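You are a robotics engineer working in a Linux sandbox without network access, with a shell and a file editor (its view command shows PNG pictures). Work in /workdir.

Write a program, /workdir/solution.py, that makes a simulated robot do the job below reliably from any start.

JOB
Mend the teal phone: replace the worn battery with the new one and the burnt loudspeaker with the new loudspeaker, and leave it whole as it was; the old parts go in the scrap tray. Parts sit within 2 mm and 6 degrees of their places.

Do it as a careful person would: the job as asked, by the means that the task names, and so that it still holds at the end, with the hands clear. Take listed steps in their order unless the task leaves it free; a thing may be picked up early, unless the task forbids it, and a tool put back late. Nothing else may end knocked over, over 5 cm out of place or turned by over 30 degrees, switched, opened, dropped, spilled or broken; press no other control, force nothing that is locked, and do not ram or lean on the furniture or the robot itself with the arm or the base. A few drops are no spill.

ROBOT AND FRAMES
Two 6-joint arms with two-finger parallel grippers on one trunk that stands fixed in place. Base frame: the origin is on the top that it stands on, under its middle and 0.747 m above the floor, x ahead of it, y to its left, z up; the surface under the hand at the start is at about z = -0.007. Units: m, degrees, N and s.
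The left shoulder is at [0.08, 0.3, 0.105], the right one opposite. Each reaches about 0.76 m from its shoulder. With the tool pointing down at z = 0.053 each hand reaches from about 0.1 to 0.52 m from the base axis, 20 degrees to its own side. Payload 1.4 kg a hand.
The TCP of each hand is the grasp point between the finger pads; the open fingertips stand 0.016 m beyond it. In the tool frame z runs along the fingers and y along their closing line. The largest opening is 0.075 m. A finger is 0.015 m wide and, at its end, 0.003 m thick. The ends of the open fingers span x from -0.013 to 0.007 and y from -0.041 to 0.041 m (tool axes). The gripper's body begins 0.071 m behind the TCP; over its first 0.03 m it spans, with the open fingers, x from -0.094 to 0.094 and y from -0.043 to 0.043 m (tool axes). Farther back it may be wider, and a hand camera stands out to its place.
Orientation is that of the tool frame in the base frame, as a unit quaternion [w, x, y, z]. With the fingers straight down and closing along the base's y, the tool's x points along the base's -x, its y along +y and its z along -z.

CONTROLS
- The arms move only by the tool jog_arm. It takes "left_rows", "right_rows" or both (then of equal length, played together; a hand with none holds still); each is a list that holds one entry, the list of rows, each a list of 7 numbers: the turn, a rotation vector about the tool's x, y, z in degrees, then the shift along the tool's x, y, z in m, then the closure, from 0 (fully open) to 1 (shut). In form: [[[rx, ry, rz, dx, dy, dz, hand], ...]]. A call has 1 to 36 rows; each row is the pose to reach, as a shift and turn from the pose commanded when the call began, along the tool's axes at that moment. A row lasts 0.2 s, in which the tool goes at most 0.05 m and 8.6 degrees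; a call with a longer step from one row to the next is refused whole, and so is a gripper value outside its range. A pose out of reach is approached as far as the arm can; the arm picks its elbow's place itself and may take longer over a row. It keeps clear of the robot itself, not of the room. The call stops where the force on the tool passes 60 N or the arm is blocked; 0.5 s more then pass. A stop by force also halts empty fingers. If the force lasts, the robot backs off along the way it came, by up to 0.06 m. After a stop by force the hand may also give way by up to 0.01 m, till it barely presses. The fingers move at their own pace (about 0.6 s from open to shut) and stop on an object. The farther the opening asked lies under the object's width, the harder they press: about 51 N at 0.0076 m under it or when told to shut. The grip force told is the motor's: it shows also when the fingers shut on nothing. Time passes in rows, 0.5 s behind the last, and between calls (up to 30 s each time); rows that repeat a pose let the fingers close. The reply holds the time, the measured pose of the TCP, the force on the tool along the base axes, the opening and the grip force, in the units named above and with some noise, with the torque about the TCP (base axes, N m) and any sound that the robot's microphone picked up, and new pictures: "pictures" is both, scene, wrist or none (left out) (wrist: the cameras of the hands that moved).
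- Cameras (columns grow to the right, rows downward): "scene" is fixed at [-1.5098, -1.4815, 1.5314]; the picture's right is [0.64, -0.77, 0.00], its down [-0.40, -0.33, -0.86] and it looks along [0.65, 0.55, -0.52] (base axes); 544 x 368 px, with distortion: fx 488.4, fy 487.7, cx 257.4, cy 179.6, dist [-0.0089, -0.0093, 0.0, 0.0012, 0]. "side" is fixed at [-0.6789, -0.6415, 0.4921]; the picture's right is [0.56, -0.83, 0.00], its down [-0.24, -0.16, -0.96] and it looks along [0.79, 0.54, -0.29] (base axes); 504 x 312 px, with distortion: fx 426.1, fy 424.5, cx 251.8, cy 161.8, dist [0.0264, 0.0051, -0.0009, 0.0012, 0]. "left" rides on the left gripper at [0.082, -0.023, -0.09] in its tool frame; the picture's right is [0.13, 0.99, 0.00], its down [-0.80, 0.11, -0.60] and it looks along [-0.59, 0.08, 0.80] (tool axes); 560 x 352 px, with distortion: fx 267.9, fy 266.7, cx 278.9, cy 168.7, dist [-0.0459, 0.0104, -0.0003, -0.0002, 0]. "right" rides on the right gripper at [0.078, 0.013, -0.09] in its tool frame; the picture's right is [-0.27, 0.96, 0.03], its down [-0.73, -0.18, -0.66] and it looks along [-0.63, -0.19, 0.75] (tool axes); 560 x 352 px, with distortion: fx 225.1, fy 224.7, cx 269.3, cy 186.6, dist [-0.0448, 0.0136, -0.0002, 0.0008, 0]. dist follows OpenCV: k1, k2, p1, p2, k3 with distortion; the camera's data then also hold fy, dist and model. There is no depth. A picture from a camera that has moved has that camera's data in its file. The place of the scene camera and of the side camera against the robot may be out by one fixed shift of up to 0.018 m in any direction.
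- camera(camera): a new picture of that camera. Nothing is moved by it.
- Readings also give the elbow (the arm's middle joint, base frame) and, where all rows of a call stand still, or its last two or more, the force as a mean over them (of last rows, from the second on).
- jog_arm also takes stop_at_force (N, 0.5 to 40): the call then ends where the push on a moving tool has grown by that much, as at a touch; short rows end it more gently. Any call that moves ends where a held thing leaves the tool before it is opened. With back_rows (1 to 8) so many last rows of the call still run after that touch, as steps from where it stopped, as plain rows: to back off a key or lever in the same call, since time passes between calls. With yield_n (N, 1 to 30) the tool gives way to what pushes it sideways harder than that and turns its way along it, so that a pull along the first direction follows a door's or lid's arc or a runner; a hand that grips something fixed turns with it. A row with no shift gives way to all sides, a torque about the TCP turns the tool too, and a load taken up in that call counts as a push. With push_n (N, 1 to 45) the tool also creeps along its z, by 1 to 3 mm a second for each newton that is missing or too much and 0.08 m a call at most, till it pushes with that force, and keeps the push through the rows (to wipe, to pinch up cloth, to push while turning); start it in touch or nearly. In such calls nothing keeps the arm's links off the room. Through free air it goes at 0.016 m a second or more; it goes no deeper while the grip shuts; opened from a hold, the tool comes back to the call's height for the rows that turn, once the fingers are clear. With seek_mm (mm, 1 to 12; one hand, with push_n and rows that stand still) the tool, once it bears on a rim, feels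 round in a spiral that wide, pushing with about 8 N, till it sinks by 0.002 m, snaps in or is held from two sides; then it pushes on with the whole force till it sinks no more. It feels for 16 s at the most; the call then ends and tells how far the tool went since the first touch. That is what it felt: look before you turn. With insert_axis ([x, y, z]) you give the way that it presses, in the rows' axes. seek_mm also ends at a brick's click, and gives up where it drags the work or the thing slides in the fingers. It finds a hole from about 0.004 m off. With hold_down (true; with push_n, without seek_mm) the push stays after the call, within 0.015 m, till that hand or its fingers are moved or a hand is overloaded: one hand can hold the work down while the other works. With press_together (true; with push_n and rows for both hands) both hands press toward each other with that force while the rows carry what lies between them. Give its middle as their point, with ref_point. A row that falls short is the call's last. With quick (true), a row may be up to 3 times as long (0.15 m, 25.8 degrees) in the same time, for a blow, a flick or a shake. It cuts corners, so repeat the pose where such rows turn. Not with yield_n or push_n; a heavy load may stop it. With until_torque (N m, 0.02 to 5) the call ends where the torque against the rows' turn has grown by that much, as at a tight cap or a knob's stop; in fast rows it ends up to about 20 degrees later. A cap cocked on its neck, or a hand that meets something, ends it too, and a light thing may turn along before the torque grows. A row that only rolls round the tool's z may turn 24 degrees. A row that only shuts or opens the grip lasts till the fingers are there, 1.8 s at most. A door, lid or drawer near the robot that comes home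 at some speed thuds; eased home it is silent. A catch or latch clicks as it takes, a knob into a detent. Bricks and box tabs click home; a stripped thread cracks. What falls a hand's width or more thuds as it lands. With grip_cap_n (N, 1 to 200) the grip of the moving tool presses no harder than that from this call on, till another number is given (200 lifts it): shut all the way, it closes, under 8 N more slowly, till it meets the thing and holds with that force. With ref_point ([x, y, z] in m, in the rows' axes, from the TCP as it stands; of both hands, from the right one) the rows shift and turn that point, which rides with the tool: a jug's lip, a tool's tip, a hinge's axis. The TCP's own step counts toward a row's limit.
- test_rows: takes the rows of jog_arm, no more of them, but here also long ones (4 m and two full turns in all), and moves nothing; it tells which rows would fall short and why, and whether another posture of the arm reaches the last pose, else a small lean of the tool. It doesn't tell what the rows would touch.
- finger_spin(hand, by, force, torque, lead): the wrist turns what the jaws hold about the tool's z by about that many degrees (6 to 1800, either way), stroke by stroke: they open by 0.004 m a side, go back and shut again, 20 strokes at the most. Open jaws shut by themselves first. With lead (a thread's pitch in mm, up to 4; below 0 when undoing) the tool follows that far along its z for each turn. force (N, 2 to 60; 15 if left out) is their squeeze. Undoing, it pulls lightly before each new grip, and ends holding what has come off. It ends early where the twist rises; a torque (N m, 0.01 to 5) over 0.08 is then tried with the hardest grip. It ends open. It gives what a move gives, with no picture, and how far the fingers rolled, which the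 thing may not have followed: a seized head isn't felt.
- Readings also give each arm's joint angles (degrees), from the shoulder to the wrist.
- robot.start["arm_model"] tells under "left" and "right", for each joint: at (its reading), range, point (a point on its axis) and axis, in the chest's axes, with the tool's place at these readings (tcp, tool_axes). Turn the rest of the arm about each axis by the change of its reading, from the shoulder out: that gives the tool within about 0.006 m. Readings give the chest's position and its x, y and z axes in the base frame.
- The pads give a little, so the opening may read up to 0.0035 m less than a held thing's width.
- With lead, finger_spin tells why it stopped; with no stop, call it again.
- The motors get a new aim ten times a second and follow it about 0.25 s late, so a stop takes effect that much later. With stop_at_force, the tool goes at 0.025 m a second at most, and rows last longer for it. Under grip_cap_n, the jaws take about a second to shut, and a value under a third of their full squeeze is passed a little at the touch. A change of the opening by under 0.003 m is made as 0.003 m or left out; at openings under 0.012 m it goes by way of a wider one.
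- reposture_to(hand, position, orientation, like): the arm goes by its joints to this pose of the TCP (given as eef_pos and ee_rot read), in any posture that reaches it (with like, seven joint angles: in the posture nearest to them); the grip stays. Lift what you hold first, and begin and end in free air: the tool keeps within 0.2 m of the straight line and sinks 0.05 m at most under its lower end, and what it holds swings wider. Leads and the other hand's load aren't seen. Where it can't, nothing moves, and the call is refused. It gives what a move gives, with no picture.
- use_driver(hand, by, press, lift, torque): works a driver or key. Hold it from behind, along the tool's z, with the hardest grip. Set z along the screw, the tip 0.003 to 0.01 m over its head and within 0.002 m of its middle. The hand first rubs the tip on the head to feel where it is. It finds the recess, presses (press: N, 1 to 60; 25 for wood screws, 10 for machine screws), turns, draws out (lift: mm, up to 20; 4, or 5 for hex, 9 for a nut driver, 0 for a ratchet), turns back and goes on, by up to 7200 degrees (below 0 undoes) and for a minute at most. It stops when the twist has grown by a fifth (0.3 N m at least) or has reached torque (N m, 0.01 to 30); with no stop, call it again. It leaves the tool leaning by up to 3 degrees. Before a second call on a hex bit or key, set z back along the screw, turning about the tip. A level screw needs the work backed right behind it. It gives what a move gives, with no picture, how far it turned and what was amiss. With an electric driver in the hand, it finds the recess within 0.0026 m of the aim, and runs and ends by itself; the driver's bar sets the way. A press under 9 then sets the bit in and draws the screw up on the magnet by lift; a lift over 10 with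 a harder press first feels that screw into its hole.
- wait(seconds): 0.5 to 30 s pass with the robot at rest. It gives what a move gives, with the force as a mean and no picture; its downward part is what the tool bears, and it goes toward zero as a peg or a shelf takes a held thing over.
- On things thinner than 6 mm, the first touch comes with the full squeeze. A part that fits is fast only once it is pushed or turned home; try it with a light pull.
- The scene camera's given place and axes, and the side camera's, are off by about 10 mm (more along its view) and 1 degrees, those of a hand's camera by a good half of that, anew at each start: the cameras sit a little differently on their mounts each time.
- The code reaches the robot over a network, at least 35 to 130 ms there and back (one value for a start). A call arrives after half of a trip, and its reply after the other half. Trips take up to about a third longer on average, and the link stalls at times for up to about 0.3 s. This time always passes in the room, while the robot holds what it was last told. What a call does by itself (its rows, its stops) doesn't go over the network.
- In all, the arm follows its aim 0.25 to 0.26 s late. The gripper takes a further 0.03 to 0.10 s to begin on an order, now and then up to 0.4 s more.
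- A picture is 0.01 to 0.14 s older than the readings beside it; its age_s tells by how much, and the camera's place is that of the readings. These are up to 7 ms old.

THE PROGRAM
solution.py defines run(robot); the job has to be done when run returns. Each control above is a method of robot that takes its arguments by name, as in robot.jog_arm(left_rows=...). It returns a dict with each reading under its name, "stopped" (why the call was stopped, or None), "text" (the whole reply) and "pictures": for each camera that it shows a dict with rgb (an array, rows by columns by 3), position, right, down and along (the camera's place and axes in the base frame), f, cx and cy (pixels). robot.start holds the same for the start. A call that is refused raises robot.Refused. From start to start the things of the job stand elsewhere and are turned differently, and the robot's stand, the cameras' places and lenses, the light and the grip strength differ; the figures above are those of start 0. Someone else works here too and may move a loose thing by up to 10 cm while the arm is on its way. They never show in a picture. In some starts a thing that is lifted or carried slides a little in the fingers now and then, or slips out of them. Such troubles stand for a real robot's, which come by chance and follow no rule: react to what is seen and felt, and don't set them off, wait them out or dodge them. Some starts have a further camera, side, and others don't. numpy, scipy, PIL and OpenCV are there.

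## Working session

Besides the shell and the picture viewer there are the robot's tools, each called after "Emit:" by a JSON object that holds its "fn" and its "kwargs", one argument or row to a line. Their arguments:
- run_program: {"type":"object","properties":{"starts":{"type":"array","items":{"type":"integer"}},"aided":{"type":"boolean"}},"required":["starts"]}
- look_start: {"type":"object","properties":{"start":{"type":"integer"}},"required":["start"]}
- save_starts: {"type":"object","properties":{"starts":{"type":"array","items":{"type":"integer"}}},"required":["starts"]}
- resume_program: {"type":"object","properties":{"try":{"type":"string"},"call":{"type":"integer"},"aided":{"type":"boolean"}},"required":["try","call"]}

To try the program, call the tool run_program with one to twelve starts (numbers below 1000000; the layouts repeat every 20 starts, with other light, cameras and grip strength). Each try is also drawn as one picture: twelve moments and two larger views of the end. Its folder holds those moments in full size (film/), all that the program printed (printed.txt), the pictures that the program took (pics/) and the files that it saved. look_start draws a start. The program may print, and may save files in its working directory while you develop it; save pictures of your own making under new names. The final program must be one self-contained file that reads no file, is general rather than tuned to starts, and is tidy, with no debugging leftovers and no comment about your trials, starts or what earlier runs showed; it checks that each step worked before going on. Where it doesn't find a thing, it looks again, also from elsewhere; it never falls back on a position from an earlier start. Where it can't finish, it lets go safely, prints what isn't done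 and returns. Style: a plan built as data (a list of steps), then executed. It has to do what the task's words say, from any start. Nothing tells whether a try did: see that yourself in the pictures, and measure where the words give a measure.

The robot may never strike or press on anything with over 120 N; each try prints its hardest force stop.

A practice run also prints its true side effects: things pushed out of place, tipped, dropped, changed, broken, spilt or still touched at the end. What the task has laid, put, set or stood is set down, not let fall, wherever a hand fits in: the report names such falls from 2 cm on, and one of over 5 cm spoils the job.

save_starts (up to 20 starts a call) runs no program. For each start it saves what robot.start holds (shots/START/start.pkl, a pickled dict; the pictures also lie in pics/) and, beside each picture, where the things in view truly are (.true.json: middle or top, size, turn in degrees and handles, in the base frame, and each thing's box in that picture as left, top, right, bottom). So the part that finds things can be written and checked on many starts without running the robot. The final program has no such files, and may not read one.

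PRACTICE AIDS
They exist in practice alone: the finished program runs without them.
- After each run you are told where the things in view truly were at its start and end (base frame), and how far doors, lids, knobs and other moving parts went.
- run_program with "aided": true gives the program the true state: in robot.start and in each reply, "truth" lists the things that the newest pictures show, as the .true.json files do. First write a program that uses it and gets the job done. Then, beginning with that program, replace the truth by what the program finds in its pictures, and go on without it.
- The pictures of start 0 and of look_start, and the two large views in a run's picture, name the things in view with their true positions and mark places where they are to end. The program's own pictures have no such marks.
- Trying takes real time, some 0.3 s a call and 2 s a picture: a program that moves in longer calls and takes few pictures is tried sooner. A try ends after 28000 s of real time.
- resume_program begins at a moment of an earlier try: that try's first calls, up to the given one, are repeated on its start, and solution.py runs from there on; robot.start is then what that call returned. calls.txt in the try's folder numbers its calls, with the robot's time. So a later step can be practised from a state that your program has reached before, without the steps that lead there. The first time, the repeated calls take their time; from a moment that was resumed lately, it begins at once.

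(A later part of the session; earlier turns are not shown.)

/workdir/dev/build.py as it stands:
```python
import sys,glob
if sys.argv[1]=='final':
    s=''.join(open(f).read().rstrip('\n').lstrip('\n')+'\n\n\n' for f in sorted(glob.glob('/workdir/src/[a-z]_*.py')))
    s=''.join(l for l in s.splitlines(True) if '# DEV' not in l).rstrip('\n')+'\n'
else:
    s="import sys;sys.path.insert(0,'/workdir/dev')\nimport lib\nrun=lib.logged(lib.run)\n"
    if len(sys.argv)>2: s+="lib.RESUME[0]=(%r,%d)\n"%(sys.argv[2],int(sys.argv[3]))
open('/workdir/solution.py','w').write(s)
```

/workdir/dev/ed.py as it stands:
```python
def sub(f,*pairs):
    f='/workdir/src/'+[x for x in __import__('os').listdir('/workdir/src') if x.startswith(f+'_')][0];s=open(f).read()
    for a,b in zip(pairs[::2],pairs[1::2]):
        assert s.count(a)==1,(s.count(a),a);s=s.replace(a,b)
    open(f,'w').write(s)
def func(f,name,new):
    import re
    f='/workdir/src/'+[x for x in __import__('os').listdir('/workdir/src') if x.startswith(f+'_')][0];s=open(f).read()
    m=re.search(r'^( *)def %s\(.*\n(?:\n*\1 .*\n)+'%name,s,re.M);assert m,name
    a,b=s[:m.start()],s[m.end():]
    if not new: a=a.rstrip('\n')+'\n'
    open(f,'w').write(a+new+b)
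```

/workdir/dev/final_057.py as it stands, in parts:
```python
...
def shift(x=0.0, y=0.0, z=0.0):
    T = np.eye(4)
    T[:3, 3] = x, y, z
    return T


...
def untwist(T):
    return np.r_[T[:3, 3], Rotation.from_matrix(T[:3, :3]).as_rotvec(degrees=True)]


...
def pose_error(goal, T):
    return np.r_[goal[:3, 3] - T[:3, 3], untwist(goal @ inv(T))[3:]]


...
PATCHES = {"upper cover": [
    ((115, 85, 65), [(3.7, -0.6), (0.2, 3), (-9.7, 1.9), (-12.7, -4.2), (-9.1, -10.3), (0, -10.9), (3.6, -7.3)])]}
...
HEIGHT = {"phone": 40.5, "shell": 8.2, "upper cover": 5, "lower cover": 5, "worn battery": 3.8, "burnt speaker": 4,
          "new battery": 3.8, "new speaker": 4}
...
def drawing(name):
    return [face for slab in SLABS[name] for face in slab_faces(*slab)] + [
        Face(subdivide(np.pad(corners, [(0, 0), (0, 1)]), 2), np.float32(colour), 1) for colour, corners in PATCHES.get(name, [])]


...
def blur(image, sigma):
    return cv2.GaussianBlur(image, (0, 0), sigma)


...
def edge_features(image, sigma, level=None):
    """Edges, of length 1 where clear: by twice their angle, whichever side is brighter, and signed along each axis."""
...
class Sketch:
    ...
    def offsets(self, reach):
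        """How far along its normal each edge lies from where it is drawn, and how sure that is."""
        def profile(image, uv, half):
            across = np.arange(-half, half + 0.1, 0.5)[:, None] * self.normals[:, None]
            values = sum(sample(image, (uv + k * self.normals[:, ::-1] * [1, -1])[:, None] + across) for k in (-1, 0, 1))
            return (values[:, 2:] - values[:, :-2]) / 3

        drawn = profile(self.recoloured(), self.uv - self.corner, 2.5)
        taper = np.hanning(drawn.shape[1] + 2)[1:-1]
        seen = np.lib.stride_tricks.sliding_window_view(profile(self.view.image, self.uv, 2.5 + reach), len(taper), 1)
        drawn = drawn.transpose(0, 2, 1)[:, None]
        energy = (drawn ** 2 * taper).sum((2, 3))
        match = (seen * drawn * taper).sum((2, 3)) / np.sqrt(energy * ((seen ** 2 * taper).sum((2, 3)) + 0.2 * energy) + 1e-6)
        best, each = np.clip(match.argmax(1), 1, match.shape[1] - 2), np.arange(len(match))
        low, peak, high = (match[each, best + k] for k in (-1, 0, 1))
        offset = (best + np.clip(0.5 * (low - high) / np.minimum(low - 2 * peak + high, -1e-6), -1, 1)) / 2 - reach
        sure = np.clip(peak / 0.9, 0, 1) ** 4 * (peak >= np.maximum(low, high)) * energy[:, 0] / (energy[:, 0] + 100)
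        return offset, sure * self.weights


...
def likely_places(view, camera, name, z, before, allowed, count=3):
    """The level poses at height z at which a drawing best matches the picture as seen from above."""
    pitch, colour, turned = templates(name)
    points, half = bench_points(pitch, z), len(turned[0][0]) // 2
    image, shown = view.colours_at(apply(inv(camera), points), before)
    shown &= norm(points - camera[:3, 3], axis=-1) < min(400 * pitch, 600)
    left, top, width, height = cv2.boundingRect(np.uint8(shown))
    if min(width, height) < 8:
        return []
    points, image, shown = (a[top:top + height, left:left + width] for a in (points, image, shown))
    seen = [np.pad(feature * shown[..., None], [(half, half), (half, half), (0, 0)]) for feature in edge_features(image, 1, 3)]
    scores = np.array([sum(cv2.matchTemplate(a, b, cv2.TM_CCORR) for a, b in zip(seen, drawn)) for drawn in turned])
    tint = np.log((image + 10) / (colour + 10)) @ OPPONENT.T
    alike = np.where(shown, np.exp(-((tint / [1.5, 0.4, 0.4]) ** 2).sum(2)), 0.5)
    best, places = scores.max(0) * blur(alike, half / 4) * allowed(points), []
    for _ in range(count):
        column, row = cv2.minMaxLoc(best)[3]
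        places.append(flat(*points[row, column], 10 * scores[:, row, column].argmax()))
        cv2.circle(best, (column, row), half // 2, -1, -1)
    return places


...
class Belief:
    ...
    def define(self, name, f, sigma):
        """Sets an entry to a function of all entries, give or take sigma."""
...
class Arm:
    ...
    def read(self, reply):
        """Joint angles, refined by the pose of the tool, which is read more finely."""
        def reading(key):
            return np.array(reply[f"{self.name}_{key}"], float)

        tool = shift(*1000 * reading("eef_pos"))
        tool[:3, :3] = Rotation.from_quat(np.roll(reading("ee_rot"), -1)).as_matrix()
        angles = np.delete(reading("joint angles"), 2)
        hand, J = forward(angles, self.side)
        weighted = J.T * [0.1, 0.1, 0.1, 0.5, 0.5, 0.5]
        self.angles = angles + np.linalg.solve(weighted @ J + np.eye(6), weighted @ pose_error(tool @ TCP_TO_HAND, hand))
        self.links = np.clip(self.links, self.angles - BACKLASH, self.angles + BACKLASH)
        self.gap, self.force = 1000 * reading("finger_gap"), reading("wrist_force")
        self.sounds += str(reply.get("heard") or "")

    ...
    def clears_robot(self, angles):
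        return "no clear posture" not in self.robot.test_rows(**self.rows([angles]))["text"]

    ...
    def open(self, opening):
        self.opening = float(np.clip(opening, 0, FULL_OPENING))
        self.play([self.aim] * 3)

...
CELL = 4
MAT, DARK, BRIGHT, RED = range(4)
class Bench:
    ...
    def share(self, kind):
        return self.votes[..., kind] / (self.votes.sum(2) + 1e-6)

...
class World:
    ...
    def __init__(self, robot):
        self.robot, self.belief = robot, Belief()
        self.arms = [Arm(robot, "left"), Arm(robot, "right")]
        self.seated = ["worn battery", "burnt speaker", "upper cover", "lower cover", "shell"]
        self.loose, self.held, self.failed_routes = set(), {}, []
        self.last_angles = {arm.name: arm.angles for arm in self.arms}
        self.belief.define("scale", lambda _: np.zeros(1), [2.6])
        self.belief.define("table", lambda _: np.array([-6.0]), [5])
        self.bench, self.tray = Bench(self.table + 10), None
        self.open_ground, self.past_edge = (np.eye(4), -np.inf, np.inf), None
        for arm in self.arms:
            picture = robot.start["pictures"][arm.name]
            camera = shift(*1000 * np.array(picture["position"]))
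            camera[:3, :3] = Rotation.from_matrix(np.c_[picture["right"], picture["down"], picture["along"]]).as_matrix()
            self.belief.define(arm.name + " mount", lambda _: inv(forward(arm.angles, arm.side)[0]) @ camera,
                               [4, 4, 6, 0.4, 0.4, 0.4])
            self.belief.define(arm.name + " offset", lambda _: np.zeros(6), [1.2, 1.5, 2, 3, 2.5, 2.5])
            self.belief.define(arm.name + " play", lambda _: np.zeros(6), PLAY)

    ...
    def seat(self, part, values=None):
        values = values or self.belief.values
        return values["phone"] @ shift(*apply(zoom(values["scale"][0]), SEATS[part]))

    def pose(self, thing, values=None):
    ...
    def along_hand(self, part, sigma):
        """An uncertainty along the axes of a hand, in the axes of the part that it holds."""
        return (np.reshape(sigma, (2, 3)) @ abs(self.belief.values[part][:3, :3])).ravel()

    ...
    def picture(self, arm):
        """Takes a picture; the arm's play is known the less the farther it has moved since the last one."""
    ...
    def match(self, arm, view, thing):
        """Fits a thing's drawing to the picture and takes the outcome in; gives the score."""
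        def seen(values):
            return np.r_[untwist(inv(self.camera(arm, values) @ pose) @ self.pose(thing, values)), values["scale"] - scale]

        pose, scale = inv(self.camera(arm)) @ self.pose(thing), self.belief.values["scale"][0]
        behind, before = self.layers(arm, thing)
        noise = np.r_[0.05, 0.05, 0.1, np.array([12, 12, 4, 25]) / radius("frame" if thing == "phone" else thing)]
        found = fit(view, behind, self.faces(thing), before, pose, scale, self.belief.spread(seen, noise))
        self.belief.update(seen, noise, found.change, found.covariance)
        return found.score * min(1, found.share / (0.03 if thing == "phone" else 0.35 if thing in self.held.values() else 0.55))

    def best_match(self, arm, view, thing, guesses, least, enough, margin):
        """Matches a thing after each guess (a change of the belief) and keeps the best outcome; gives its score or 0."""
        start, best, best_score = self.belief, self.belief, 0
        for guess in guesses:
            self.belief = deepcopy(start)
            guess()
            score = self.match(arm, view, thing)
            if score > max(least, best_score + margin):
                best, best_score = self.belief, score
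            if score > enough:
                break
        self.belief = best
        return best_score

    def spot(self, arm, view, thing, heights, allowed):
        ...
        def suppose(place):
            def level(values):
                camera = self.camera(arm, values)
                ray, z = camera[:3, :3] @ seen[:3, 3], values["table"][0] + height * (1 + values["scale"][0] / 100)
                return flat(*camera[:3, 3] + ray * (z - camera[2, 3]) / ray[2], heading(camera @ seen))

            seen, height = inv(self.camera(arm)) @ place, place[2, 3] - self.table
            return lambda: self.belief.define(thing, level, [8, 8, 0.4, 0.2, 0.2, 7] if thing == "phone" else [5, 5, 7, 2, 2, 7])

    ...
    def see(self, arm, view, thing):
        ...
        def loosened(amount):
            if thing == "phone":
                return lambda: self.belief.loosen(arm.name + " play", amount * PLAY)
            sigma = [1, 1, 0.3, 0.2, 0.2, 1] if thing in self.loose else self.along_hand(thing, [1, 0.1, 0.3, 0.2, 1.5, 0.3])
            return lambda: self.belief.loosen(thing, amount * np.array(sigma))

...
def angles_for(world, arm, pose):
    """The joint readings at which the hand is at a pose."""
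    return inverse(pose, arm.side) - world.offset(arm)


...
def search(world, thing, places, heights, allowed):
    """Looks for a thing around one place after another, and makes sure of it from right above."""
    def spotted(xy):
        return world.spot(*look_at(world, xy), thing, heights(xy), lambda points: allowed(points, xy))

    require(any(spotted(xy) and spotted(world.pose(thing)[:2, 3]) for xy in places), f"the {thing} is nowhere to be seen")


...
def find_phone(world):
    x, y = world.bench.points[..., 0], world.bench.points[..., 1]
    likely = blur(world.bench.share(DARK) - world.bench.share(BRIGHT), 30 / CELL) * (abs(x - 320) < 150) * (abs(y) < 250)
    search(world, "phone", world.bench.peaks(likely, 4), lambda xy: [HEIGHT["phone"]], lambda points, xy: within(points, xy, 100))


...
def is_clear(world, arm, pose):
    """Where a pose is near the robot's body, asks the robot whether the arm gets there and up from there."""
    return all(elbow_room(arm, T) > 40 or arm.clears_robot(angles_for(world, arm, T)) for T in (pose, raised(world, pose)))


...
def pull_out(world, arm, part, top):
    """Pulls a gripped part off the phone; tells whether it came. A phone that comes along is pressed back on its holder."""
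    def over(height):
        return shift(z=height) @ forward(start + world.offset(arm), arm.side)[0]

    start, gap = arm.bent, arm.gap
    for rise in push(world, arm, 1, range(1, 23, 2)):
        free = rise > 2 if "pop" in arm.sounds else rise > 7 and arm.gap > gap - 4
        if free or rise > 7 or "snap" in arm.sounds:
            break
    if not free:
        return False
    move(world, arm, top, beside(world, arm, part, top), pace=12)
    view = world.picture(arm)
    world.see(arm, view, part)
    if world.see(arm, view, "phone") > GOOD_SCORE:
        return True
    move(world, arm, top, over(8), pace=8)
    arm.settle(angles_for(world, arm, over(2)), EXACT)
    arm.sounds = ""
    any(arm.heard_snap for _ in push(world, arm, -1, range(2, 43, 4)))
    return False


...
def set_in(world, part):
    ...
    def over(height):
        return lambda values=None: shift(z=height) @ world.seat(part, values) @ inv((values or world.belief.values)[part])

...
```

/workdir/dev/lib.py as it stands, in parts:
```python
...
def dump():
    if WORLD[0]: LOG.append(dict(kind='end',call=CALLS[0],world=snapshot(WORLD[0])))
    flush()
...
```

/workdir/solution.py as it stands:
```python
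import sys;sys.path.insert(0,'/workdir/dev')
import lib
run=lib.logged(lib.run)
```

```bash
cd /workdir/dev; python3 - <<'E'
from ed import *
sub('b','np.float32(colour), 1) for colour, corners in PATCHES','np.float32(colour), 1)\n        for colour, corners in PATCHES')
sub('c','[:, None] + across) for k in (-1, 0, 1))','[:, None] + across)\n                         for k in (-1, 0, 1))',
 '/ np.sqrt(energy * ((seen ** 2','/ np.sqrt(\n            energy * ((seen ** 2',
 '(0, 0)]) for feature in edge_features(image, 1, 3)]','(0, 0)])\n            for feature in edge_features(image, 1, 3)]')
sub('e','np.eye(6), weighted @ pose_error(tool','np.eye(6),\n                                               weighted @ pose_error(tool')
sub('f','Rotation.from_matrix(np.c_[picture["right"]','Rotation.from_matrix(\n                np.c_[picture["right"]',
 'self.pose(thing, values)), values["scale"] - scale]','self.pose(thing, values)),\n                         values["scale"] - scale]',
 'return found.score * min(1, found.share / (0.03','return found.score * min(\n            1, found.share / (0.03',
 'and keeps the best outcome; gives its score or 0.','and keeps the best; gives its score or 0.',
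 'self.belief.define(thing, level, [8, 8','self.belief.define(\n                thing, level, [8, 8',
 'sigma = [1, 1, 0.3, 0.2, 0.2, 1] if thing in self.loose else self.along_hand(thing, [1, 0.1, 0.3, 0.2, 1.5, 0.3])','sigma = ([1, 1, 0.3, 0.2, 0.2, 1] if thing in self.loose\n                     else self.along_hand(thing, [1, 0.1, 0.3, 0.2, 1.5, 0.3]))')
sub('h','for xy in places), f"the {thing} is nowhere','for xy in places),\n            f"the {thing} is nowhere',
 'likely = blur(world.bench.share(DARK) - world.bench.share(BRIGHT), 30 / CELL) * (abs(x - 320) < 150) * (abs(y) < 250)','likely = (blur(world.bench.share(DARK) - world.bench.share(BRIGHT), 30 / CELL)\n              * (abs(x - 320) < 150) * (abs(y) < 250))',
 'lambda xy: [HEIGHT["phone"]], lambda points','lambda xy: [HEIGHT["phone"]],\n           lambda points')
sub('i','arm.clears_robot(angles_for(world, arm, T)) for T in (pose','arm.clears_robot(angles_for(world, arm, T))\n               for T in (pose',
 'Pulls a gripped part off the phone; tells whether it came. A phone that comes along is pressed back on its holder.','Pulls a gripped part off the phone; tells whether it came. A phone that comes along is pressed back down.',
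 'return lambda values=None: shift(z=height) @ world.seat(part, values) @ inv((values or world.belief.values)[part])','return lambda values=None: (shift(z=height) @ world.seat(part, values)\n                                    @ inv((values or world.belief.values)[part]))')
E
python3 build.py final; cd ..; awk 'length>120' solution.py; python3 - <<'E'
import ast
def d(p):
    t=ast.parse(open(p).read())
    for n in ast.walk(t):
        if isinstance(n,(ast.FunctionDef,ast.ClassDef,ast.Module)) and ast.get_docstring(n): n.body[0].value.value=''
    return ast.dump(t)
print('same code:',d('/workdir/solution.py')==d('/workdir/dev/final_057.py'))
E
grep -n "#" solution.py | cut -c1-150
```

```text
same code: True
17:# ---------------------------------------------------------------------------------------- geometry
72:# -------------------------------------------------------------------------------------- kinematics
113:# ---------------------------------------------------------------------------- drawings of the things
117:# Rounded slabs, back to front: x, y, length, width, corner radius, top, thickness, colour, edge weight.
232:# ------------------------------------------------------------------------------------------ vision
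489:# ------------------------------------------------------------------------------------------ belief
545:# --------------------------------------------------------------------------------------------- arm
548:STIFFNESS = np.array([1.4, 1.4, 1.4, 0.175, 0.175, 0.175])  # N m per degree
549:FRICTION = np.array([0.5, 1.3, 1.1, 1.2, 0.9, 0.9])  # how far an aim has to lead its joint
550:SAG = np.array([0.05, 0.3, 0.12, 0, 0.05, 0])  # where a joint rests against its aim
552:FLEX = np.array([0, 0.06, 0.07, 0.2, 0.17, 0.09])  # share of the lead that the links give behind the motors
553:SHAKE = np.array([0.72, 1.8, -1.25, 1.8, 1.2, 1.2])  # swing of the aims that overcomes the friction
554:BREAKAWAY = np.array([0.6, 2.25, 1.25, 1.45, 1.45, 1.0])  # height of a short pulse that just moves a joint
555:SCATTER = np.array([0.1, 0.06, 0.08, 0.06, 0.05, 0.05])  # how far a joint strays from where a pulse should take it
678:# ------------------------------------------------------------------------------------------- world
915:# ------------------------------------------------------------------------------------------ motion
1067:# ------------------------------------------------------------------------------------------ search
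1229:# ---------------------------------------------------------------------------------------- handling
1231:# The hand's turn against the part, the width between the fingers, how deep they go, the room beside each of them,
1232:# and how high over its seat the part comes to rest before it is pressed home.
1566:# -------------------------------------------------------------------------------------------- plan
```

Emit:
{"fn": "run_program", "kwargs": {
  "starts": [212,213,214,215,216,217,218,219,220,261,222,223]
}}

```text
start 212: the program ran to its end; ended at 706 s after 429 calls; force stops 0; side effects: none; picture: runs/059_start212/film.png
truly, at the start (base frame, m): phone frame middle [0.334, 0.112, 0.027], turned -75.0 degrees; battery middle [0.274, 0.35, 0.009], turned -88.0 degrees; loudspeaker middle [0.279, 0.293, 0.009], turned 105.0 degrees; back shell middle [0.334, 0.112, 0.03], turned -75.0 degrees; scrap top [0.444, -0.164, -0.001], turned -90.0 degrees; leaflet middle [0.547, 0.186, 0.125], turned -69.0 degrees; scrap tray middle [0.444, -0.164, 0.008], turned -90.0 degrees; parts rest middle [0.278, 0.328, 0.001], turned -83.0 degrees; air duster can middle [0.766, -0.266, 0.087], turned -128.0 degrees; shell carton middle [0.481, 0.656, 0.078], turned -61.0 degrees
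truly, at the end (base frame, m): phone frame middle [0.334, 0.112, 0.027], turned -75.0 degrees; battery middle [0.328, 0.111, 0.03], turned -75.0 degrees; loudspeaker middle [0.288, 0.088, 0.03], turned -75.0 degrees; back shell middle [0.334, 0.112, 0.03], turned -75.0 degrees; worn battery middle [0.451, -0.188, 0.001], turned -91.0 degrees; scrap top [0.444, -0.164, -0.001], turned -90.0 degrees; parts rest middle [0.278, 0.328, 0.001], turned -83.0 degrees; scrap tray middle [0.444, -0.164, 0.008], turned -90.0 degrees; shell carton middle [0.481, 0.656, 0.078], turned -61.0 degrees; shell carton middle [0.481, 0.662, 0.045], turned -56.0 degrees; shell carton middle [0.481, 0.668, 0.012], turned -63.0 degrees; leaflet middle [0.547, 0.186, 0.125], turned -69.0 degrees
The phone is mended.

start 213: the program ran to its end; ended at 736 s after 488 calls; force stops 0; side effects: none; picture: runs/059_start213/film.png
truly, at the start (base frame, m): phone frame middle [0.343, -0.093, 0.028], turned -94.0 degrees; battery middle [0.333, 0.131, 0.011], turned -74.0 degrees; loudspeaker middle [0.338, 0.073, 0.011], turned 106.0 degrees; back shell middle [0.343, -0.093, 0.031], turned -94.0 degrees; scrap top [0.324, -0.414, 0.0], turned -95.0 degrees; scrap tray middle [0.324, -0.414, 0.009], turned -95.0 degrees; parts rest middle [0.337, 0.108, 0.002], turned -79.0 degrees; shell carton middle [0.631, 0.373, 0.083], turned -75.0 degrees; shell carton middle [0.633, 0.379, 0.048], turned -70.0 degrees; shell carton middle [0.634, 0.385, 0.014], turned -77.0 degrees; leaflet middle [0.547, -0.023, 0.126], turned -95.0 degrees; air duster can middle [0.586, -0.589, 0.082], turned -44.0 degrees
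truly, at the end (base frame, m): phone frame middle [0.343, -0.093, 0.028], turned -94.0 degrees; camera module middle [0.396, -0.082, 0.03], turned -94.0 degrees; battery middle [0.337, -0.093, 0.031], turned -94.0 degrees; loudspeaker middle [0.292, -0.101, 0.031], turned -94.0 degrees; narrow bottom cover middle [0.293, -0.09, 0.031], turned -94.0 degrees; back shell middle [0.343, -0.093, 0.031], turned -94.0 degrees; worn battery middle [0.327, -0.39, 0.002], turned -89.0 degrees; burnt loudspeaker middle [0.32, -0.453, 0.002], turned -179.0 degrees; scrap top [0.324, -0.414, 0.0], turned -95.0 degrees; scrap tray middle [0.324, -0.414, 0.009], turned -95.0 degrees; parts rest middle [0.337, 0.108, 0.002], turned -79.0 degrees; shell carton middle [0.631, 0.373, 0.083], turned -75.0 degrees; shell carton middle [0.633, 0.379, 0.048], turned -70.0 degrees
Setback: the shell isn't where it was
The phone is mended.

start 214: the program ran to its end; ended at 802 s after 494 calls; force stops 0; side effects: none; picture: runs/059_start214/film.png
truly, at the start (base frame, m): phone frame middle [0.291, 0.038, 0.023], turned -93.0 degrees; battery middle [0.303, 0.268, 0.006], turned 121.0 degrees; loudspeaker middle [0.341, 0.215, 0.006], turned 132.0 degrees; back shell middle [0.291, 0.038, 0.027], turned -93.0 degrees; scrap top [0.298, -0.278, -0.005], turned -86.0 degrees; parts rest middle [0.321, 0.248, -0.002], turned -55.0 degrees; scrap tray middle [0.298, -0.278, 0.003], turned -86.0 degrees; leaflet middle [0.53, 0.15, 0.122], turned -87.0 degrees; shell carton middle [0.561, 0.498, 0.074], turned -107.0 degrees; shell carton middle [0.565, 0.502, 0.041], turned -102.0 degrees; shell carton middle [0.569, 0.506, 0.008], turned -109.0 degrees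; air duster can middle [0.608, -0.508, 0.083], turned -100.0 degrees
truly, at the end (base frame, m): phone frame middle [0.291, 0.038, 0.023], turned -93.0 degrees; battery middle [0.285, 0.038, 0.026], turned -93.0 degrees; loudspeaker middle [0.24, 0.028, 0.026], turned -92.0 degrees; back shell middle [0.291, 0.038, 0.027], turned -92.0 degrees; worn battery middle [0.295, -0.253, -0.003], turned -90.0 degrees; burnt loudspeaker middle [0.297, -0.315, -0.003], turned -179.0 degrees; scrap top [0.298, -0.277, -0.005], turned -86.0 degrees; scrap tray middle [0.298, -0.277, 0.003], turned -86.0 degrees; parts rest middle [0.321, 0.248, -0.002], turned -55.0 degrees; shell carton middle [0.561, 0.498, 0.074], turned -107.0 degrees; shell carton middle [0.565, 0.502, 0.041], turned -102.0 degrees; shell carton middle [0.569, 0.506, 0.008], turned -109.0 degrees; air duster can middle [0.608, -0.508, 0.083], turned -100.0 degrees
Setback: the new battery isn't where it was
The phone is mended.

start 215: the program ran to its end; ended at 772 s after 471 calls; force stops 0; side effects: none; picture: runs/059_start215/film.png
truly, at the start (base frame, m): phone frame middle [0.352, 0.058, 0.032], turned -84.0 degrees; battery middle [0.263, 0.319, 0.013], turned -91.0 degrees; loudspeaker middle [0.25, 0.256, 0.013], turned 108.0 degrees; back shell middle [0.352, 0.058, 0.035], turned -84.0 degrees; scrap top [0.409, -0.266, 0.002], turned -94.0 degrees; scrap tray middle [0.409, -0.266, 0.011], turned -94.0 degrees; parts rest middle [0.256, 0.292, 0.004], turned -96.0 degrees; leaflet middle [0.571, 0.107, 0.124], turned -79.0 degrees; shell carton middle [0.545, 0.541, 0.087], turned -140.0 degrees; shell carton middle [0.551, 0.542, 0.051], turned -135.0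 degrees; shell carton middle [0.556, 0.543, 0.016], turned -142.0 degrees; air duster can middle [0.741, -0.444, 0.084], turned -32.0 degrees
truly, at the end (base frame, m): phone frame middle [0.352, 0.058, 0.032], turned -84.0 degrees; battery middle [0.345, 0.058, 0.035], turned -84.0 degrees; back shell middle [0.352, 0.058, 0.035], turned -84.0 degrees; worn battery middle [0.411, -0.291, 0.004], turned -90.0 degrees; burnt loudspeaker middle [0.415, -0.228, 0.004], turned 150.0 degrees; scrap top [0.409, -0.266, 0.002], turned -94.0 degrees; parts rest middle [0.256, 0.292, 0.004], turned -96.0 degrees; scrap tray middle [0.409, -0.266, 0.011], turned -94.0 degrees; shell carton middle [0.545, 0.541, 0.087], turned -140.0 degrees; shell carton middle [0.551, 0.542, 0.051], turned -135.0 degrees; shell carton middle [0.556, 0.543, 0.016], turned -142.0 degrees
The phone is mended.

start 216: the program ran to its end; ended at 748 s after 458 calls; force stops 0; side effects: none; picture: runs/059_start216/film.png
truly, at the start (base frame, m): phone frame middle [0.304, 0.064, 0.022], turned -79.0 degrees; battery middle [0.247, 0.299, 0.004], turned 91.0 degrees; loudspeaker middle [0.242, 0.229, 0.004], turned -107.0 degrees; back shell middle [0.304, 0.064, 0.025], turned -79.0 degrees; scrap top [0.399, -0.211, -0.006], turned -98.0 degrees; scrap tray middle [0.399, -0.211, 0.002], turned -98.0 degrees; leaflet middle [0.529, 0.19, 0.126], turned -83.0 degrees; parts rest middle [0.244, 0.266, -0.004], turned -92.0 degrees; shell carton middle [0.484, 0.562, 0.073], turned -106.0 degrees; shell carton middle [0.488, 0.566, 0.04], turned -101.0 degrees; air duster can middle [0.701, -0.33, 0.086], turned -50.0 degrees; shell carton middle [0.492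, 0.57, 0.007], turned -108.0 degrees
truly, at the end (base frame, m): phone frame middle [0.304, 0.064, 0.022], turned -79.0 degrees; battery middle [0.297, 0.062, 0.025], turned -79.0 degrees; loudspeaker middle [0.257, 0.042, 0.025], turned -79.0 degrees; back shell middle [0.304, 0.064, 0.025], turned -79.0 degrees; worn battery middle [0.4, -0.237, -0.004], turned -92.0 degrees; burnt loudspeaker middle [0.409, -0.175, -0.004], turned 149.0 degrees; scrap top [0.399, -0.211, -0.006], turned -98.0 degrees; parts rest middle [0.244, 0.266, -0.004], turned -92.0 degrees; scrap tray middle [0.399, -0.211, 0.002], turned -98.0 degrees; shell carton middle [0.484, 0.562, 0.073], turned -106.0 degrees; shell carton middle [0.488, 0.566, 0.04], turned -101.0 degrees; shell carton middle [0.492, 0.57, 0.007], turned -108.0 degrees; leaflet middle [0.529, 0.19, 0.126], turned -83.0 degrees
The phone is mended.

start 217: the program ran to its end; ended at 801 s after 508 calls; force stops 0; side effects: none; picture: runs/059_start217/film.png
truly, at the start (base frame, m): phone frame middle [0.355, 0.031, 0.031], turned -76.0 degrees; battery middle [0.196, 0.123, 0.012], turned 102.0 degrees; loudspeaker middle [0.2, 0.056, 0.012], turned 86.0 degrees; back shell middle [0.355, 0.031, 0.034], turned -76.0 degrees; scrap top [0.468, -0.242, 0.0], turned -61.0 degrees; scrap tray middle [0.468, -0.242, 0.008], turned -61.0 degrees; leaflet middle [0.592, 0.158, 0.131], turned -80.0 degrees; shell carton middle [0.477, 0.536, 0.078], turned -38.0 degrees; shell carton middle [0.475, 0.541, 0.046], turned -33.0 degrees; shell carton middle [0.473, 0.546, 0.013], turned -40.0 degrees; parts rest middle [0.198, 0.092, 0.003], turned -82.0 degrees; air duster can middle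 [0.729, -0.355, 0.093], turned -83.0 degrees
truly, at the end (base frame, m): phone frame middle [0.355, 0.031, 0.031], turned -76.0 degrees; battery middle [0.349, 0.029, 0.034], turned -76.0 degrees; back shell middle [0.355, 0.031, 0.034], turned -76.0 degrees; worn battery middle [0.461, -0.218, 0.002], turned -121.0 degrees; burnt loudspeaker middle [0.492, -0.275, 0.002], turned -91.0 degrees; scrap top [0.468, -0.242, 0.0], turned -61.0 degrees; shell carton middle [0.477, 0.536, 0.078], turned -38.0 degrees; shell carton middle [0.475, 0.541, 0.046], turned -33.0 degrees; shell carton middle [0.473, 0.546, 0.013], turned -40.0 degrees; parts rest middle [0.198, 0.092, 0.003], turned -82.0 degrees; scrap tray middle [0.468, -0.242, 0.008], turned -61.0 degrees
The phone is mended.

start 218: the program ran to its end; ended at 672 s after 426 calls; force stops 0; side effects: none; picture: runs/059_start218/film.png
truly, at the start (base frame, m): phone frame middle [0.339, 0.04, 0.024], turned -85.0 degrees; battery middle [0.321, 0.209, 0.005], turned -33.0 degrees; loudspeaker middle [0.361, 0.154, 0.005], turned -52.0 degrees; back shell middle [0.339, 0.04, 0.027], turned -85.0 degrees; scrap top [0.37, -0.237, -0.006], turned -68.0 degrees; scrap tray middle [0.37, -0.237, 0.002], turned -68.0 degrees; parts rest middle [0.338, 0.184, -0.004], turned -45.0 degrees; leaflet middle [0.547, 0.176, 0.12], turned -84.0 degrees; air duster can middle [0.63, -0.418, 0.085], turned -104.0 degrees; shell carton middle [0.531, 0.563, 0.072], turned -130.0 degrees; shell carton middle [0.537, 0.565, 0.039], turned -125.0 degrees; shell carton middle [0.542, 0.567, 0.007], turned -132.0 degrees
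truly, at the end (base frame, m): phone frame middle [0.339, 0.04, 0.024], turned -85.0 degrees; battery middle [0.332, 0.04, 0.026], turned -85.0 degrees; back shell middle [0.339, 0.04, 0.027], turned -85.0 degrees; worn battery middle [0.384, -0.261, -0.004], turned -93.0 degrees; burnt loudspeaker middle [0.362, -0.205, -0.004], turned 178.0 degrees; scrap top [0.37, -0.237, -0.006], turned -68.0 degrees; scrap tray middle [0.37, -0.237, 0.002], turned -68.0 degrees; parts rest middle [0.338, 0.184, -0.004], turned -45.0 degrees; shell carton middle [0.531, 0.563, 0.072], turned -130.0 degrees; shell carton middle [0.537, 0.565, 0.039], turned -125.0 degrees; shell carton middle [0.542, 0.567, 0.007], turned -132.0 degrees; leaflet middle [0.549, 0.177, 0.12], turned -85.0 degrees; air duster can middle [0.63, -0.418, 0.085], turned -104.0 degrees
Setback: the worn battery didn't come off
The phone is mended.

start 219: the program ran to its end; ended at 788 s after 501 calls; force stops 0; side effects: none; picture: runs/059_start219/film.png
truly, at the start (base frame, m): phone frame middle [0.35, 0.015, 0.026], turned -81.0 degrees; battery middle [0.182, 0.124, 0.007], turned -88.0 degrees; loudspeaker middle [0.199, 0.067, 0.007], turned 96.0 degrees; back shell middle [0.35, 0.015, 0.03], turned -81.0 degrees; scrap top [0.422, -0.255, -0.003], turned -83.0 degrees; scrap tray middle [0.422, -0.255, 0.005], turned -83.0 degrees; leaflet middle [0.577, 0.12, 0.122], turned -79.0 degrees; shell carton middle [0.512, 0.532, 0.084], turned -101.0 degrees; shell carton middle [0.516, 0.536, 0.047], turned -96.0 degrees; shell carton middle [0.52, 0.54, 0.011], turned -103.0 degrees; parts rest middle [0.189, 0.104, -0.001], turned -79.0 degrees; air duster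 can middle [0.745, -0.479, 0.078], turned -116.0 degrees
truly, at the end (base frame, m): phone frame middle [0.35, 0.015, 0.026], turned -81.0 degrees; battery middle [0.343, 0.013, 0.029], turned -81.0 degrees; loudspeaker middle [0.3, -0.006, 0.029], turned -80.0 degrees; back shell middle [0.35, 0.015, 0.03], turned -80.0 degrees; worn battery middle [0.429, -0.277, -0.001], turned -61.0 degrees; burnt loudspeaker middle [0.422, -0.215, -0.001], turned -121.0 degrees; scrap top [0.422, -0.255, -0.003], turned -83.0 degrees; scrap tray middle [0.422, -0.255, 0.005], turned -83.0 degrees; parts rest middle [0.189, 0.104, -0.001], turned -79.0 degrees; shell carton middle [0.512, 0.532, 0.084], turned -101.0 degrees; shell carton middle [0.516, 0.536, 0.047], turned -96.0 degrees; shell carton middle [0.52, 0.54, 0.011], turned -103.0 degrees
The phone is mended.

start 220: the program ran to its end; ended at 867 s after 548 calls; force stops 0; side effects: none; picture: runs/059_start220/film.png
truly, at the start (base frame, m): phone frame middle [0.35, 0.038, 0.026], turned -100.0 degrees; battery middle [0.287, 0.245, 0.007], turned 127.0 degrees; loudspeaker middle [0.309, 0.18, 0.007], turned 87.0 degrees; back shell middle [0.35, 0.038, 0.029], turned -100.0 degrees; scrap top [0.313, -0.282, -0.003], turned -97.0 degrees; scrap tray middle [0.313, -0.282, 0.006], turned -97.0 degrees; parts rest middle [0.295, 0.216, -0.001], turned -71.0 degrees; air duster can middle [0.584, -0.496, 0.083], turned -68.0 degrees; leaflet middle [0.602, -0.088, 0.116], turned -100.0 degrees; shell carton middle [0.723, 0.417, 0.077], turned -111.0 degrees; shell carton middle [0.728, 0.421, 0.044], turned -106.0 degrees; shell carton middle [0.732, 0.424, 0.01], turned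 -113.0 degrees
truly, at the end (base frame, m): phone frame middle [0.35, 0.038, 0.026], turned -100.0 degrees; battery middle [0.343, 0.04, 0.029], turned -100.0 degrees; back shell middle [0.35, 0.038, 0.029], turned -100.0 degrees; worn battery middle [0.288, -0.259, 0.011], turned -96.0 degrees; burnt loudspeaker middle [0.282, -0.322, -0.001], turned 178.0 degrees; scrap top [0.313, -0.282, -0.003], turned -97.0 degrees; scrap tray middle [0.313, -0.282, 0.006], turned -97.0 degrees; parts rest middle [0.295, 0.216, -0.001], turned -71.0 degrees; air duster can middle [0.584, -0.496, 0.083], turned -68.0 degrees
Setback: the shell isn't where it was
The phone is mended.

start 261: the program ran to its end; ended at 749 s after 476 calls; force stops 0; side effects: none; picture: runs/059_start261/film.png
truly, at the start (base frame, m): phone frame middle [0.359, -0.029, 0.033], turned -87.0 degrees; battery middle [0.454, 0.221, 0.013], turned -79.0 degrees; loudspeaker middle [0.461, 0.158, 0.013], turned -87.0 degrees; back shell middle [0.359, -0.029, 0.036], turned -87.0 degrees; scrap top [0.387, -0.347, 0.002], turned -80.0 degrees; scrap tray middle [0.387, -0.347, 0.01], turned -80.0 degrees; parts rest middle [0.455, 0.193, 0.005], turned -82.0 degrees; leaflet middle [0.584, -0.111, 0.125], turned -90.0 degrees; shell carton middle [0.574, 0.495, 0.081], turned -86.0 degrees; shell carton middle [0.577, 0.5, 0.048], turned -81.0 degrees; shell carton middle [0.579, 0.505, 0.015], turned -88.0 degrees; air duster can middle [0.653, -0.549, 0.085], turned -44.0 degrees
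truly, at the end (base frame, m): phone frame middle [0.359, -0.029, 0.033], turned -87.0 degrees; battery middle [0.352, -0.029, 0.035], turned -87.0 degrees; back shell middle [0.359, -0.029, 0.036], turned -87.0 degrees; worn battery middle [0.382, -0.325, 0.004], turned -64.0 degrees; burnt loudspeaker middle [0.394, -0.389, 0.004], turned -153.0 degrees; scrap top [0.387, -0.347, 0.002], turned -80.0 degrees; scrap tray middle [0.387, -0.347, 0.01], turned -80.0 degrees; parts rest middle [0.455, 0.193, 0.005], turned -82.0 degrees; shell carton middle [0.574, 0.495, 0.081], turned -86.0 degrees; shell carton middle [0.577, 0.5, 0.048], turned -81.0 degrees; shell carton middle [0.579, 0.505, 0.015], turned -88.0 degrees
The phone is mended.

start 222: the program ran to its end; ended at 776 s after 503 calls; force stops 0; side effects: none; picture: runs/059_start222/film.png
truly, at the start (base frame, m): phone frame middle [0.337, 0.072, 0.025], turned -77.0 degrees; battery middle [0.295, 0.229, 0.007], turned -76.0 degrees; loudspeaker middle [0.298, 0.168, 0.007], turned -78.0 degrees; back shell middle [0.337, 0.072, 0.029], turned -77.0 degrees; scrap top [0.414, -0.232, -0.005], turned -60.0 degrees; leaflet middle [0.515, 0.185, 0.131], turned -78.0 degrees; scrap tray middle [0.414, -0.232, 0.003], turned -60.0 degrees; parts rest middle [0.296, 0.204, -0.002], turned -77.0 degrees; air duster can middle [0.725, -0.353, 0.088], turned -66.0 degrees; shell carton middle [0.47, 0.598, 0.073], turned -104.0 degrees; shell carton middle [0.474, 0.601, 0.04], turned -99.0 degrees; shell carton middle [0.478, 0.605, 0.008], turned -106.0 degrees
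truly, at the end (base frame, m): phone frame middle [0.337, 0.072, 0.025], turned -77.0 degrees; battery middle [0.33, 0.071, 0.028], turned -78.0 degrees; back shell middle [0.337, 0.072, 0.029], turned -78.0 degrees; worn battery middle [0.398, -0.209, -0.002], turned -90.0 degrees; burnt loudspeaker middle [0.432, -0.264, -0.002], turned -180.0 degrees; scrap top [0.415, -0.232, -0.005], turned -60.0 degrees; parts rest middle [0.296, 0.204, -0.002], turned -77.0 degrees; scrap tray middle [0.415, -0.232, 0.003], turned -60.0 degrees; leaflet middle [0.515, 0.185, 0.131], turned -78.0 degrees
The phone is mended.

start 223: the program ran to its end; ended at 696 s after 448 calls; force stops 0; side effects: none; picture: runs/059_start223/film.png
truly, at the start (base frame, m): phone frame middle [0.269, 0.062, 0.025], turned -98.0 degrees; battery middle [0.188, 0.252, 0.007], turned -91.0 degrees; loudspeaker middle [0.209, 0.196, 0.007], turned -67.0 degrees; back shell middle [0.269, 0.062, 0.028], turned -98.0 degrees; scrap tray middle [0.258, -0.229, 0.005], turned -95.0 degrees; air duster can middle [0.536, -0.464, 0.077], turned -148.0 degrees; parts rest middle [0.194, 0.229, -0.002], turned -65.0 degrees; leaflet middle [0.527, 0.066, 0.118], turned -103.0 degrees; shell carton middle [0.598, 0.526, 0.083], turned -109.0 degrees; shell carton middle [0.603, 0.53, 0.047], turned -104.0 degrees; shell carton middle [0.607, 0.533, 0.01], turned -111.0 degrees; wire spool middle [0.469, -0.713, 0.008], turned 82.0 degrees
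truly, at the end (base frame, m): phone frame middle [0.269, 0.062, 0.025], turned -98.0 degrees; battery middle [0.262, 0.063, 0.028], turned -98.0 degrees; back shell middle [0.269, 0.062, 0.028], turned -98.0 degrees; worn battery middle [0.266, -0.206, -0.002], turned -60.0 degrees; burnt loudspeaker middle [0.258, -0.269, -0.002], turned -120.0 degrees; scrap top [0.258, -0.229, -0.004], turned -95.0 degrees; scrap tray middle [0.258, -0.229, 0.005], turned -95.0 degrees; parts rest middle [0.194, 0.229, -0.002], turned -65.0 degrees; air duster can middle [0.536, -0.464, 0.077], turned -148.0 degrees; shell carton middle [0.598, 0.526, 0.083], turned -109.0 degrees; shell carton middle [0.603, 0.53, 0.047], turned -104.0 degrees
The phone is mended.
```

View /workdir/runs/059_start220/film.png

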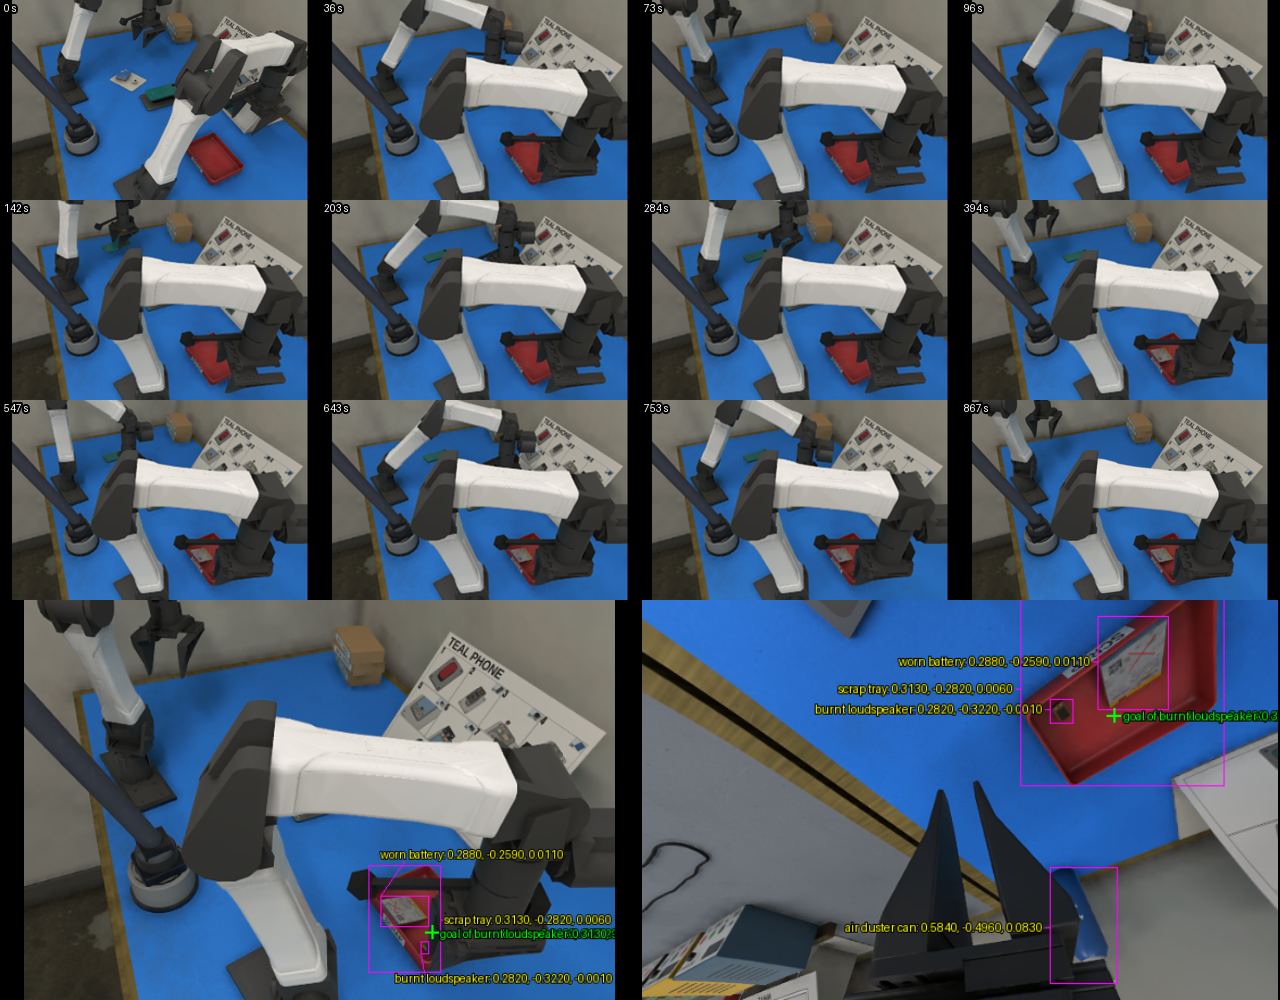

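View /workdir/runs/059_start212/film.png

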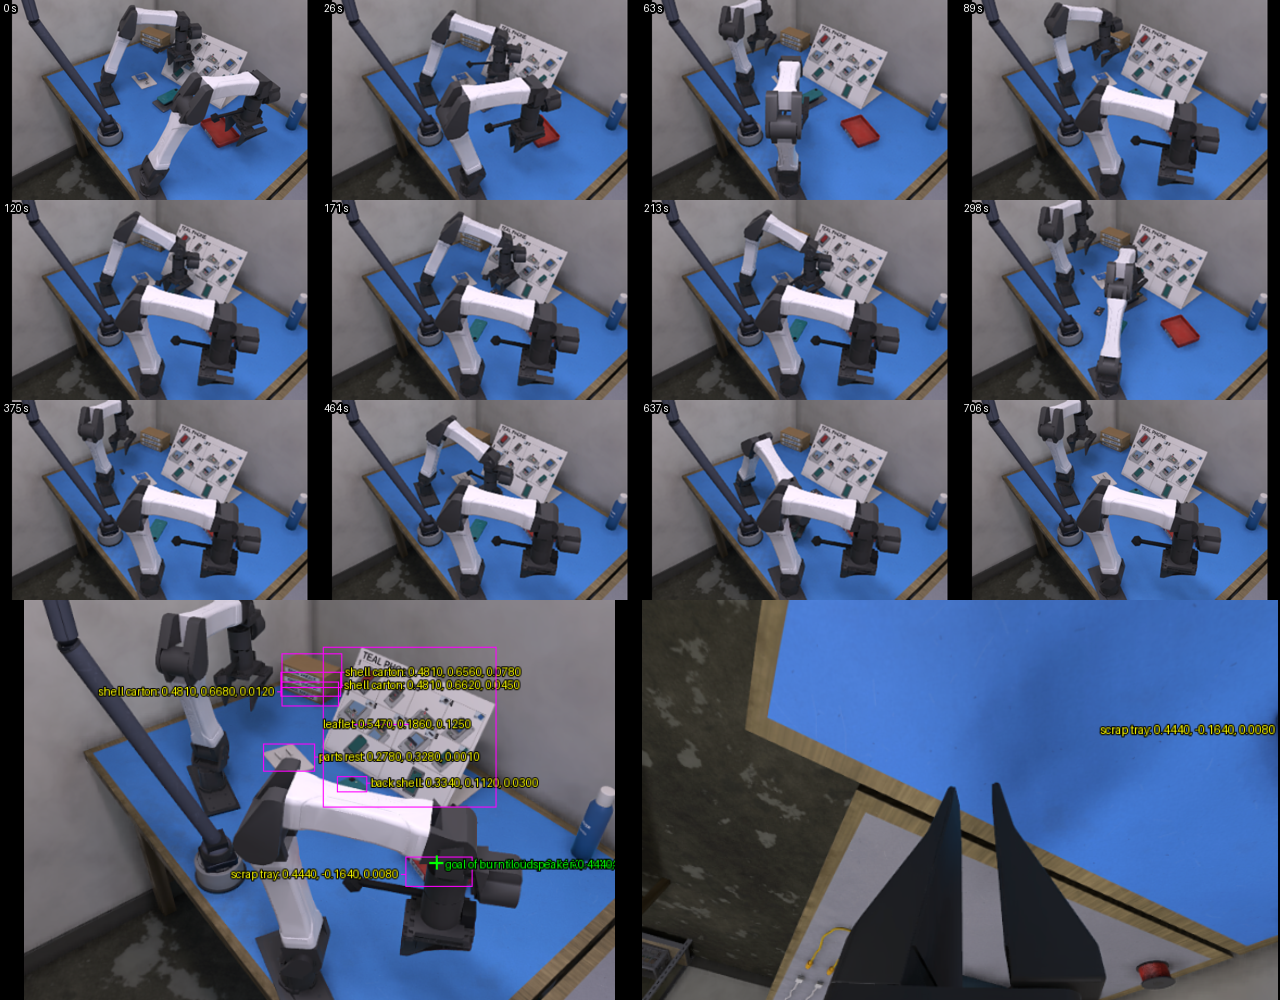

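View /workdir/runs/059_start218/film.png

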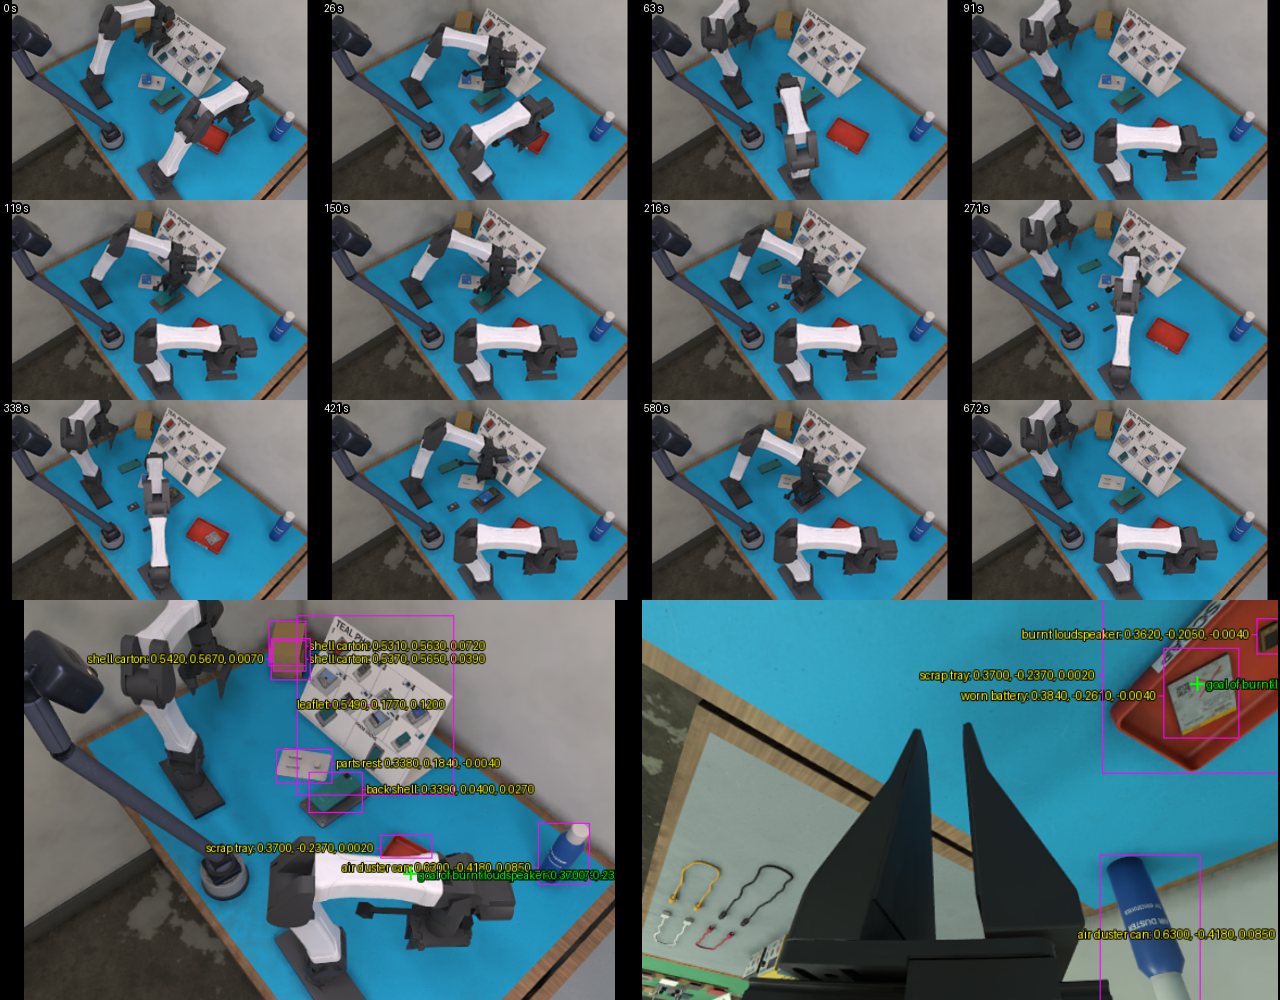

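```bash
cd /workdir; cp solution.py dev/final_059.py; ls runs/059_start220/pics/*.png | sed 's/.*\///;s/.png//' | head -90 | tr '\n' ' '
```

```text
000_left 000_right 000_scene 000_side 002_left 005_left 007_left 010_right 012_right 015_right 017_left 020_left 024_left 026_left 029_left 031_left 034_left 036_left 039_left 041_right 044_right 046_right 049_right 051_right 053_right 056_right 058_right 062_left 065_left 067_left 070_left 073_left 075_left 080_left 085_left 089_left 095_left 106_left 108_left 111_left 114_left 121_left 123_left 125_left 131_left 142_left 144_left 146_left 158_left 160_left 167_left 169_left 171_left 176_left 186_left 188_left 201_left 203_left 210_left 213_right 215_right 218_right 222_right 225_right 229_right 235_right 237_right 241_right 243_right 250_right 252_right 254_right 257_right 267_right 269_right 274_right 276_right 282_right 286_left 288_left 294_left 302_left 304_left 306_left 308_left 314_left 317_left 319_left 322_left 331_left 
```

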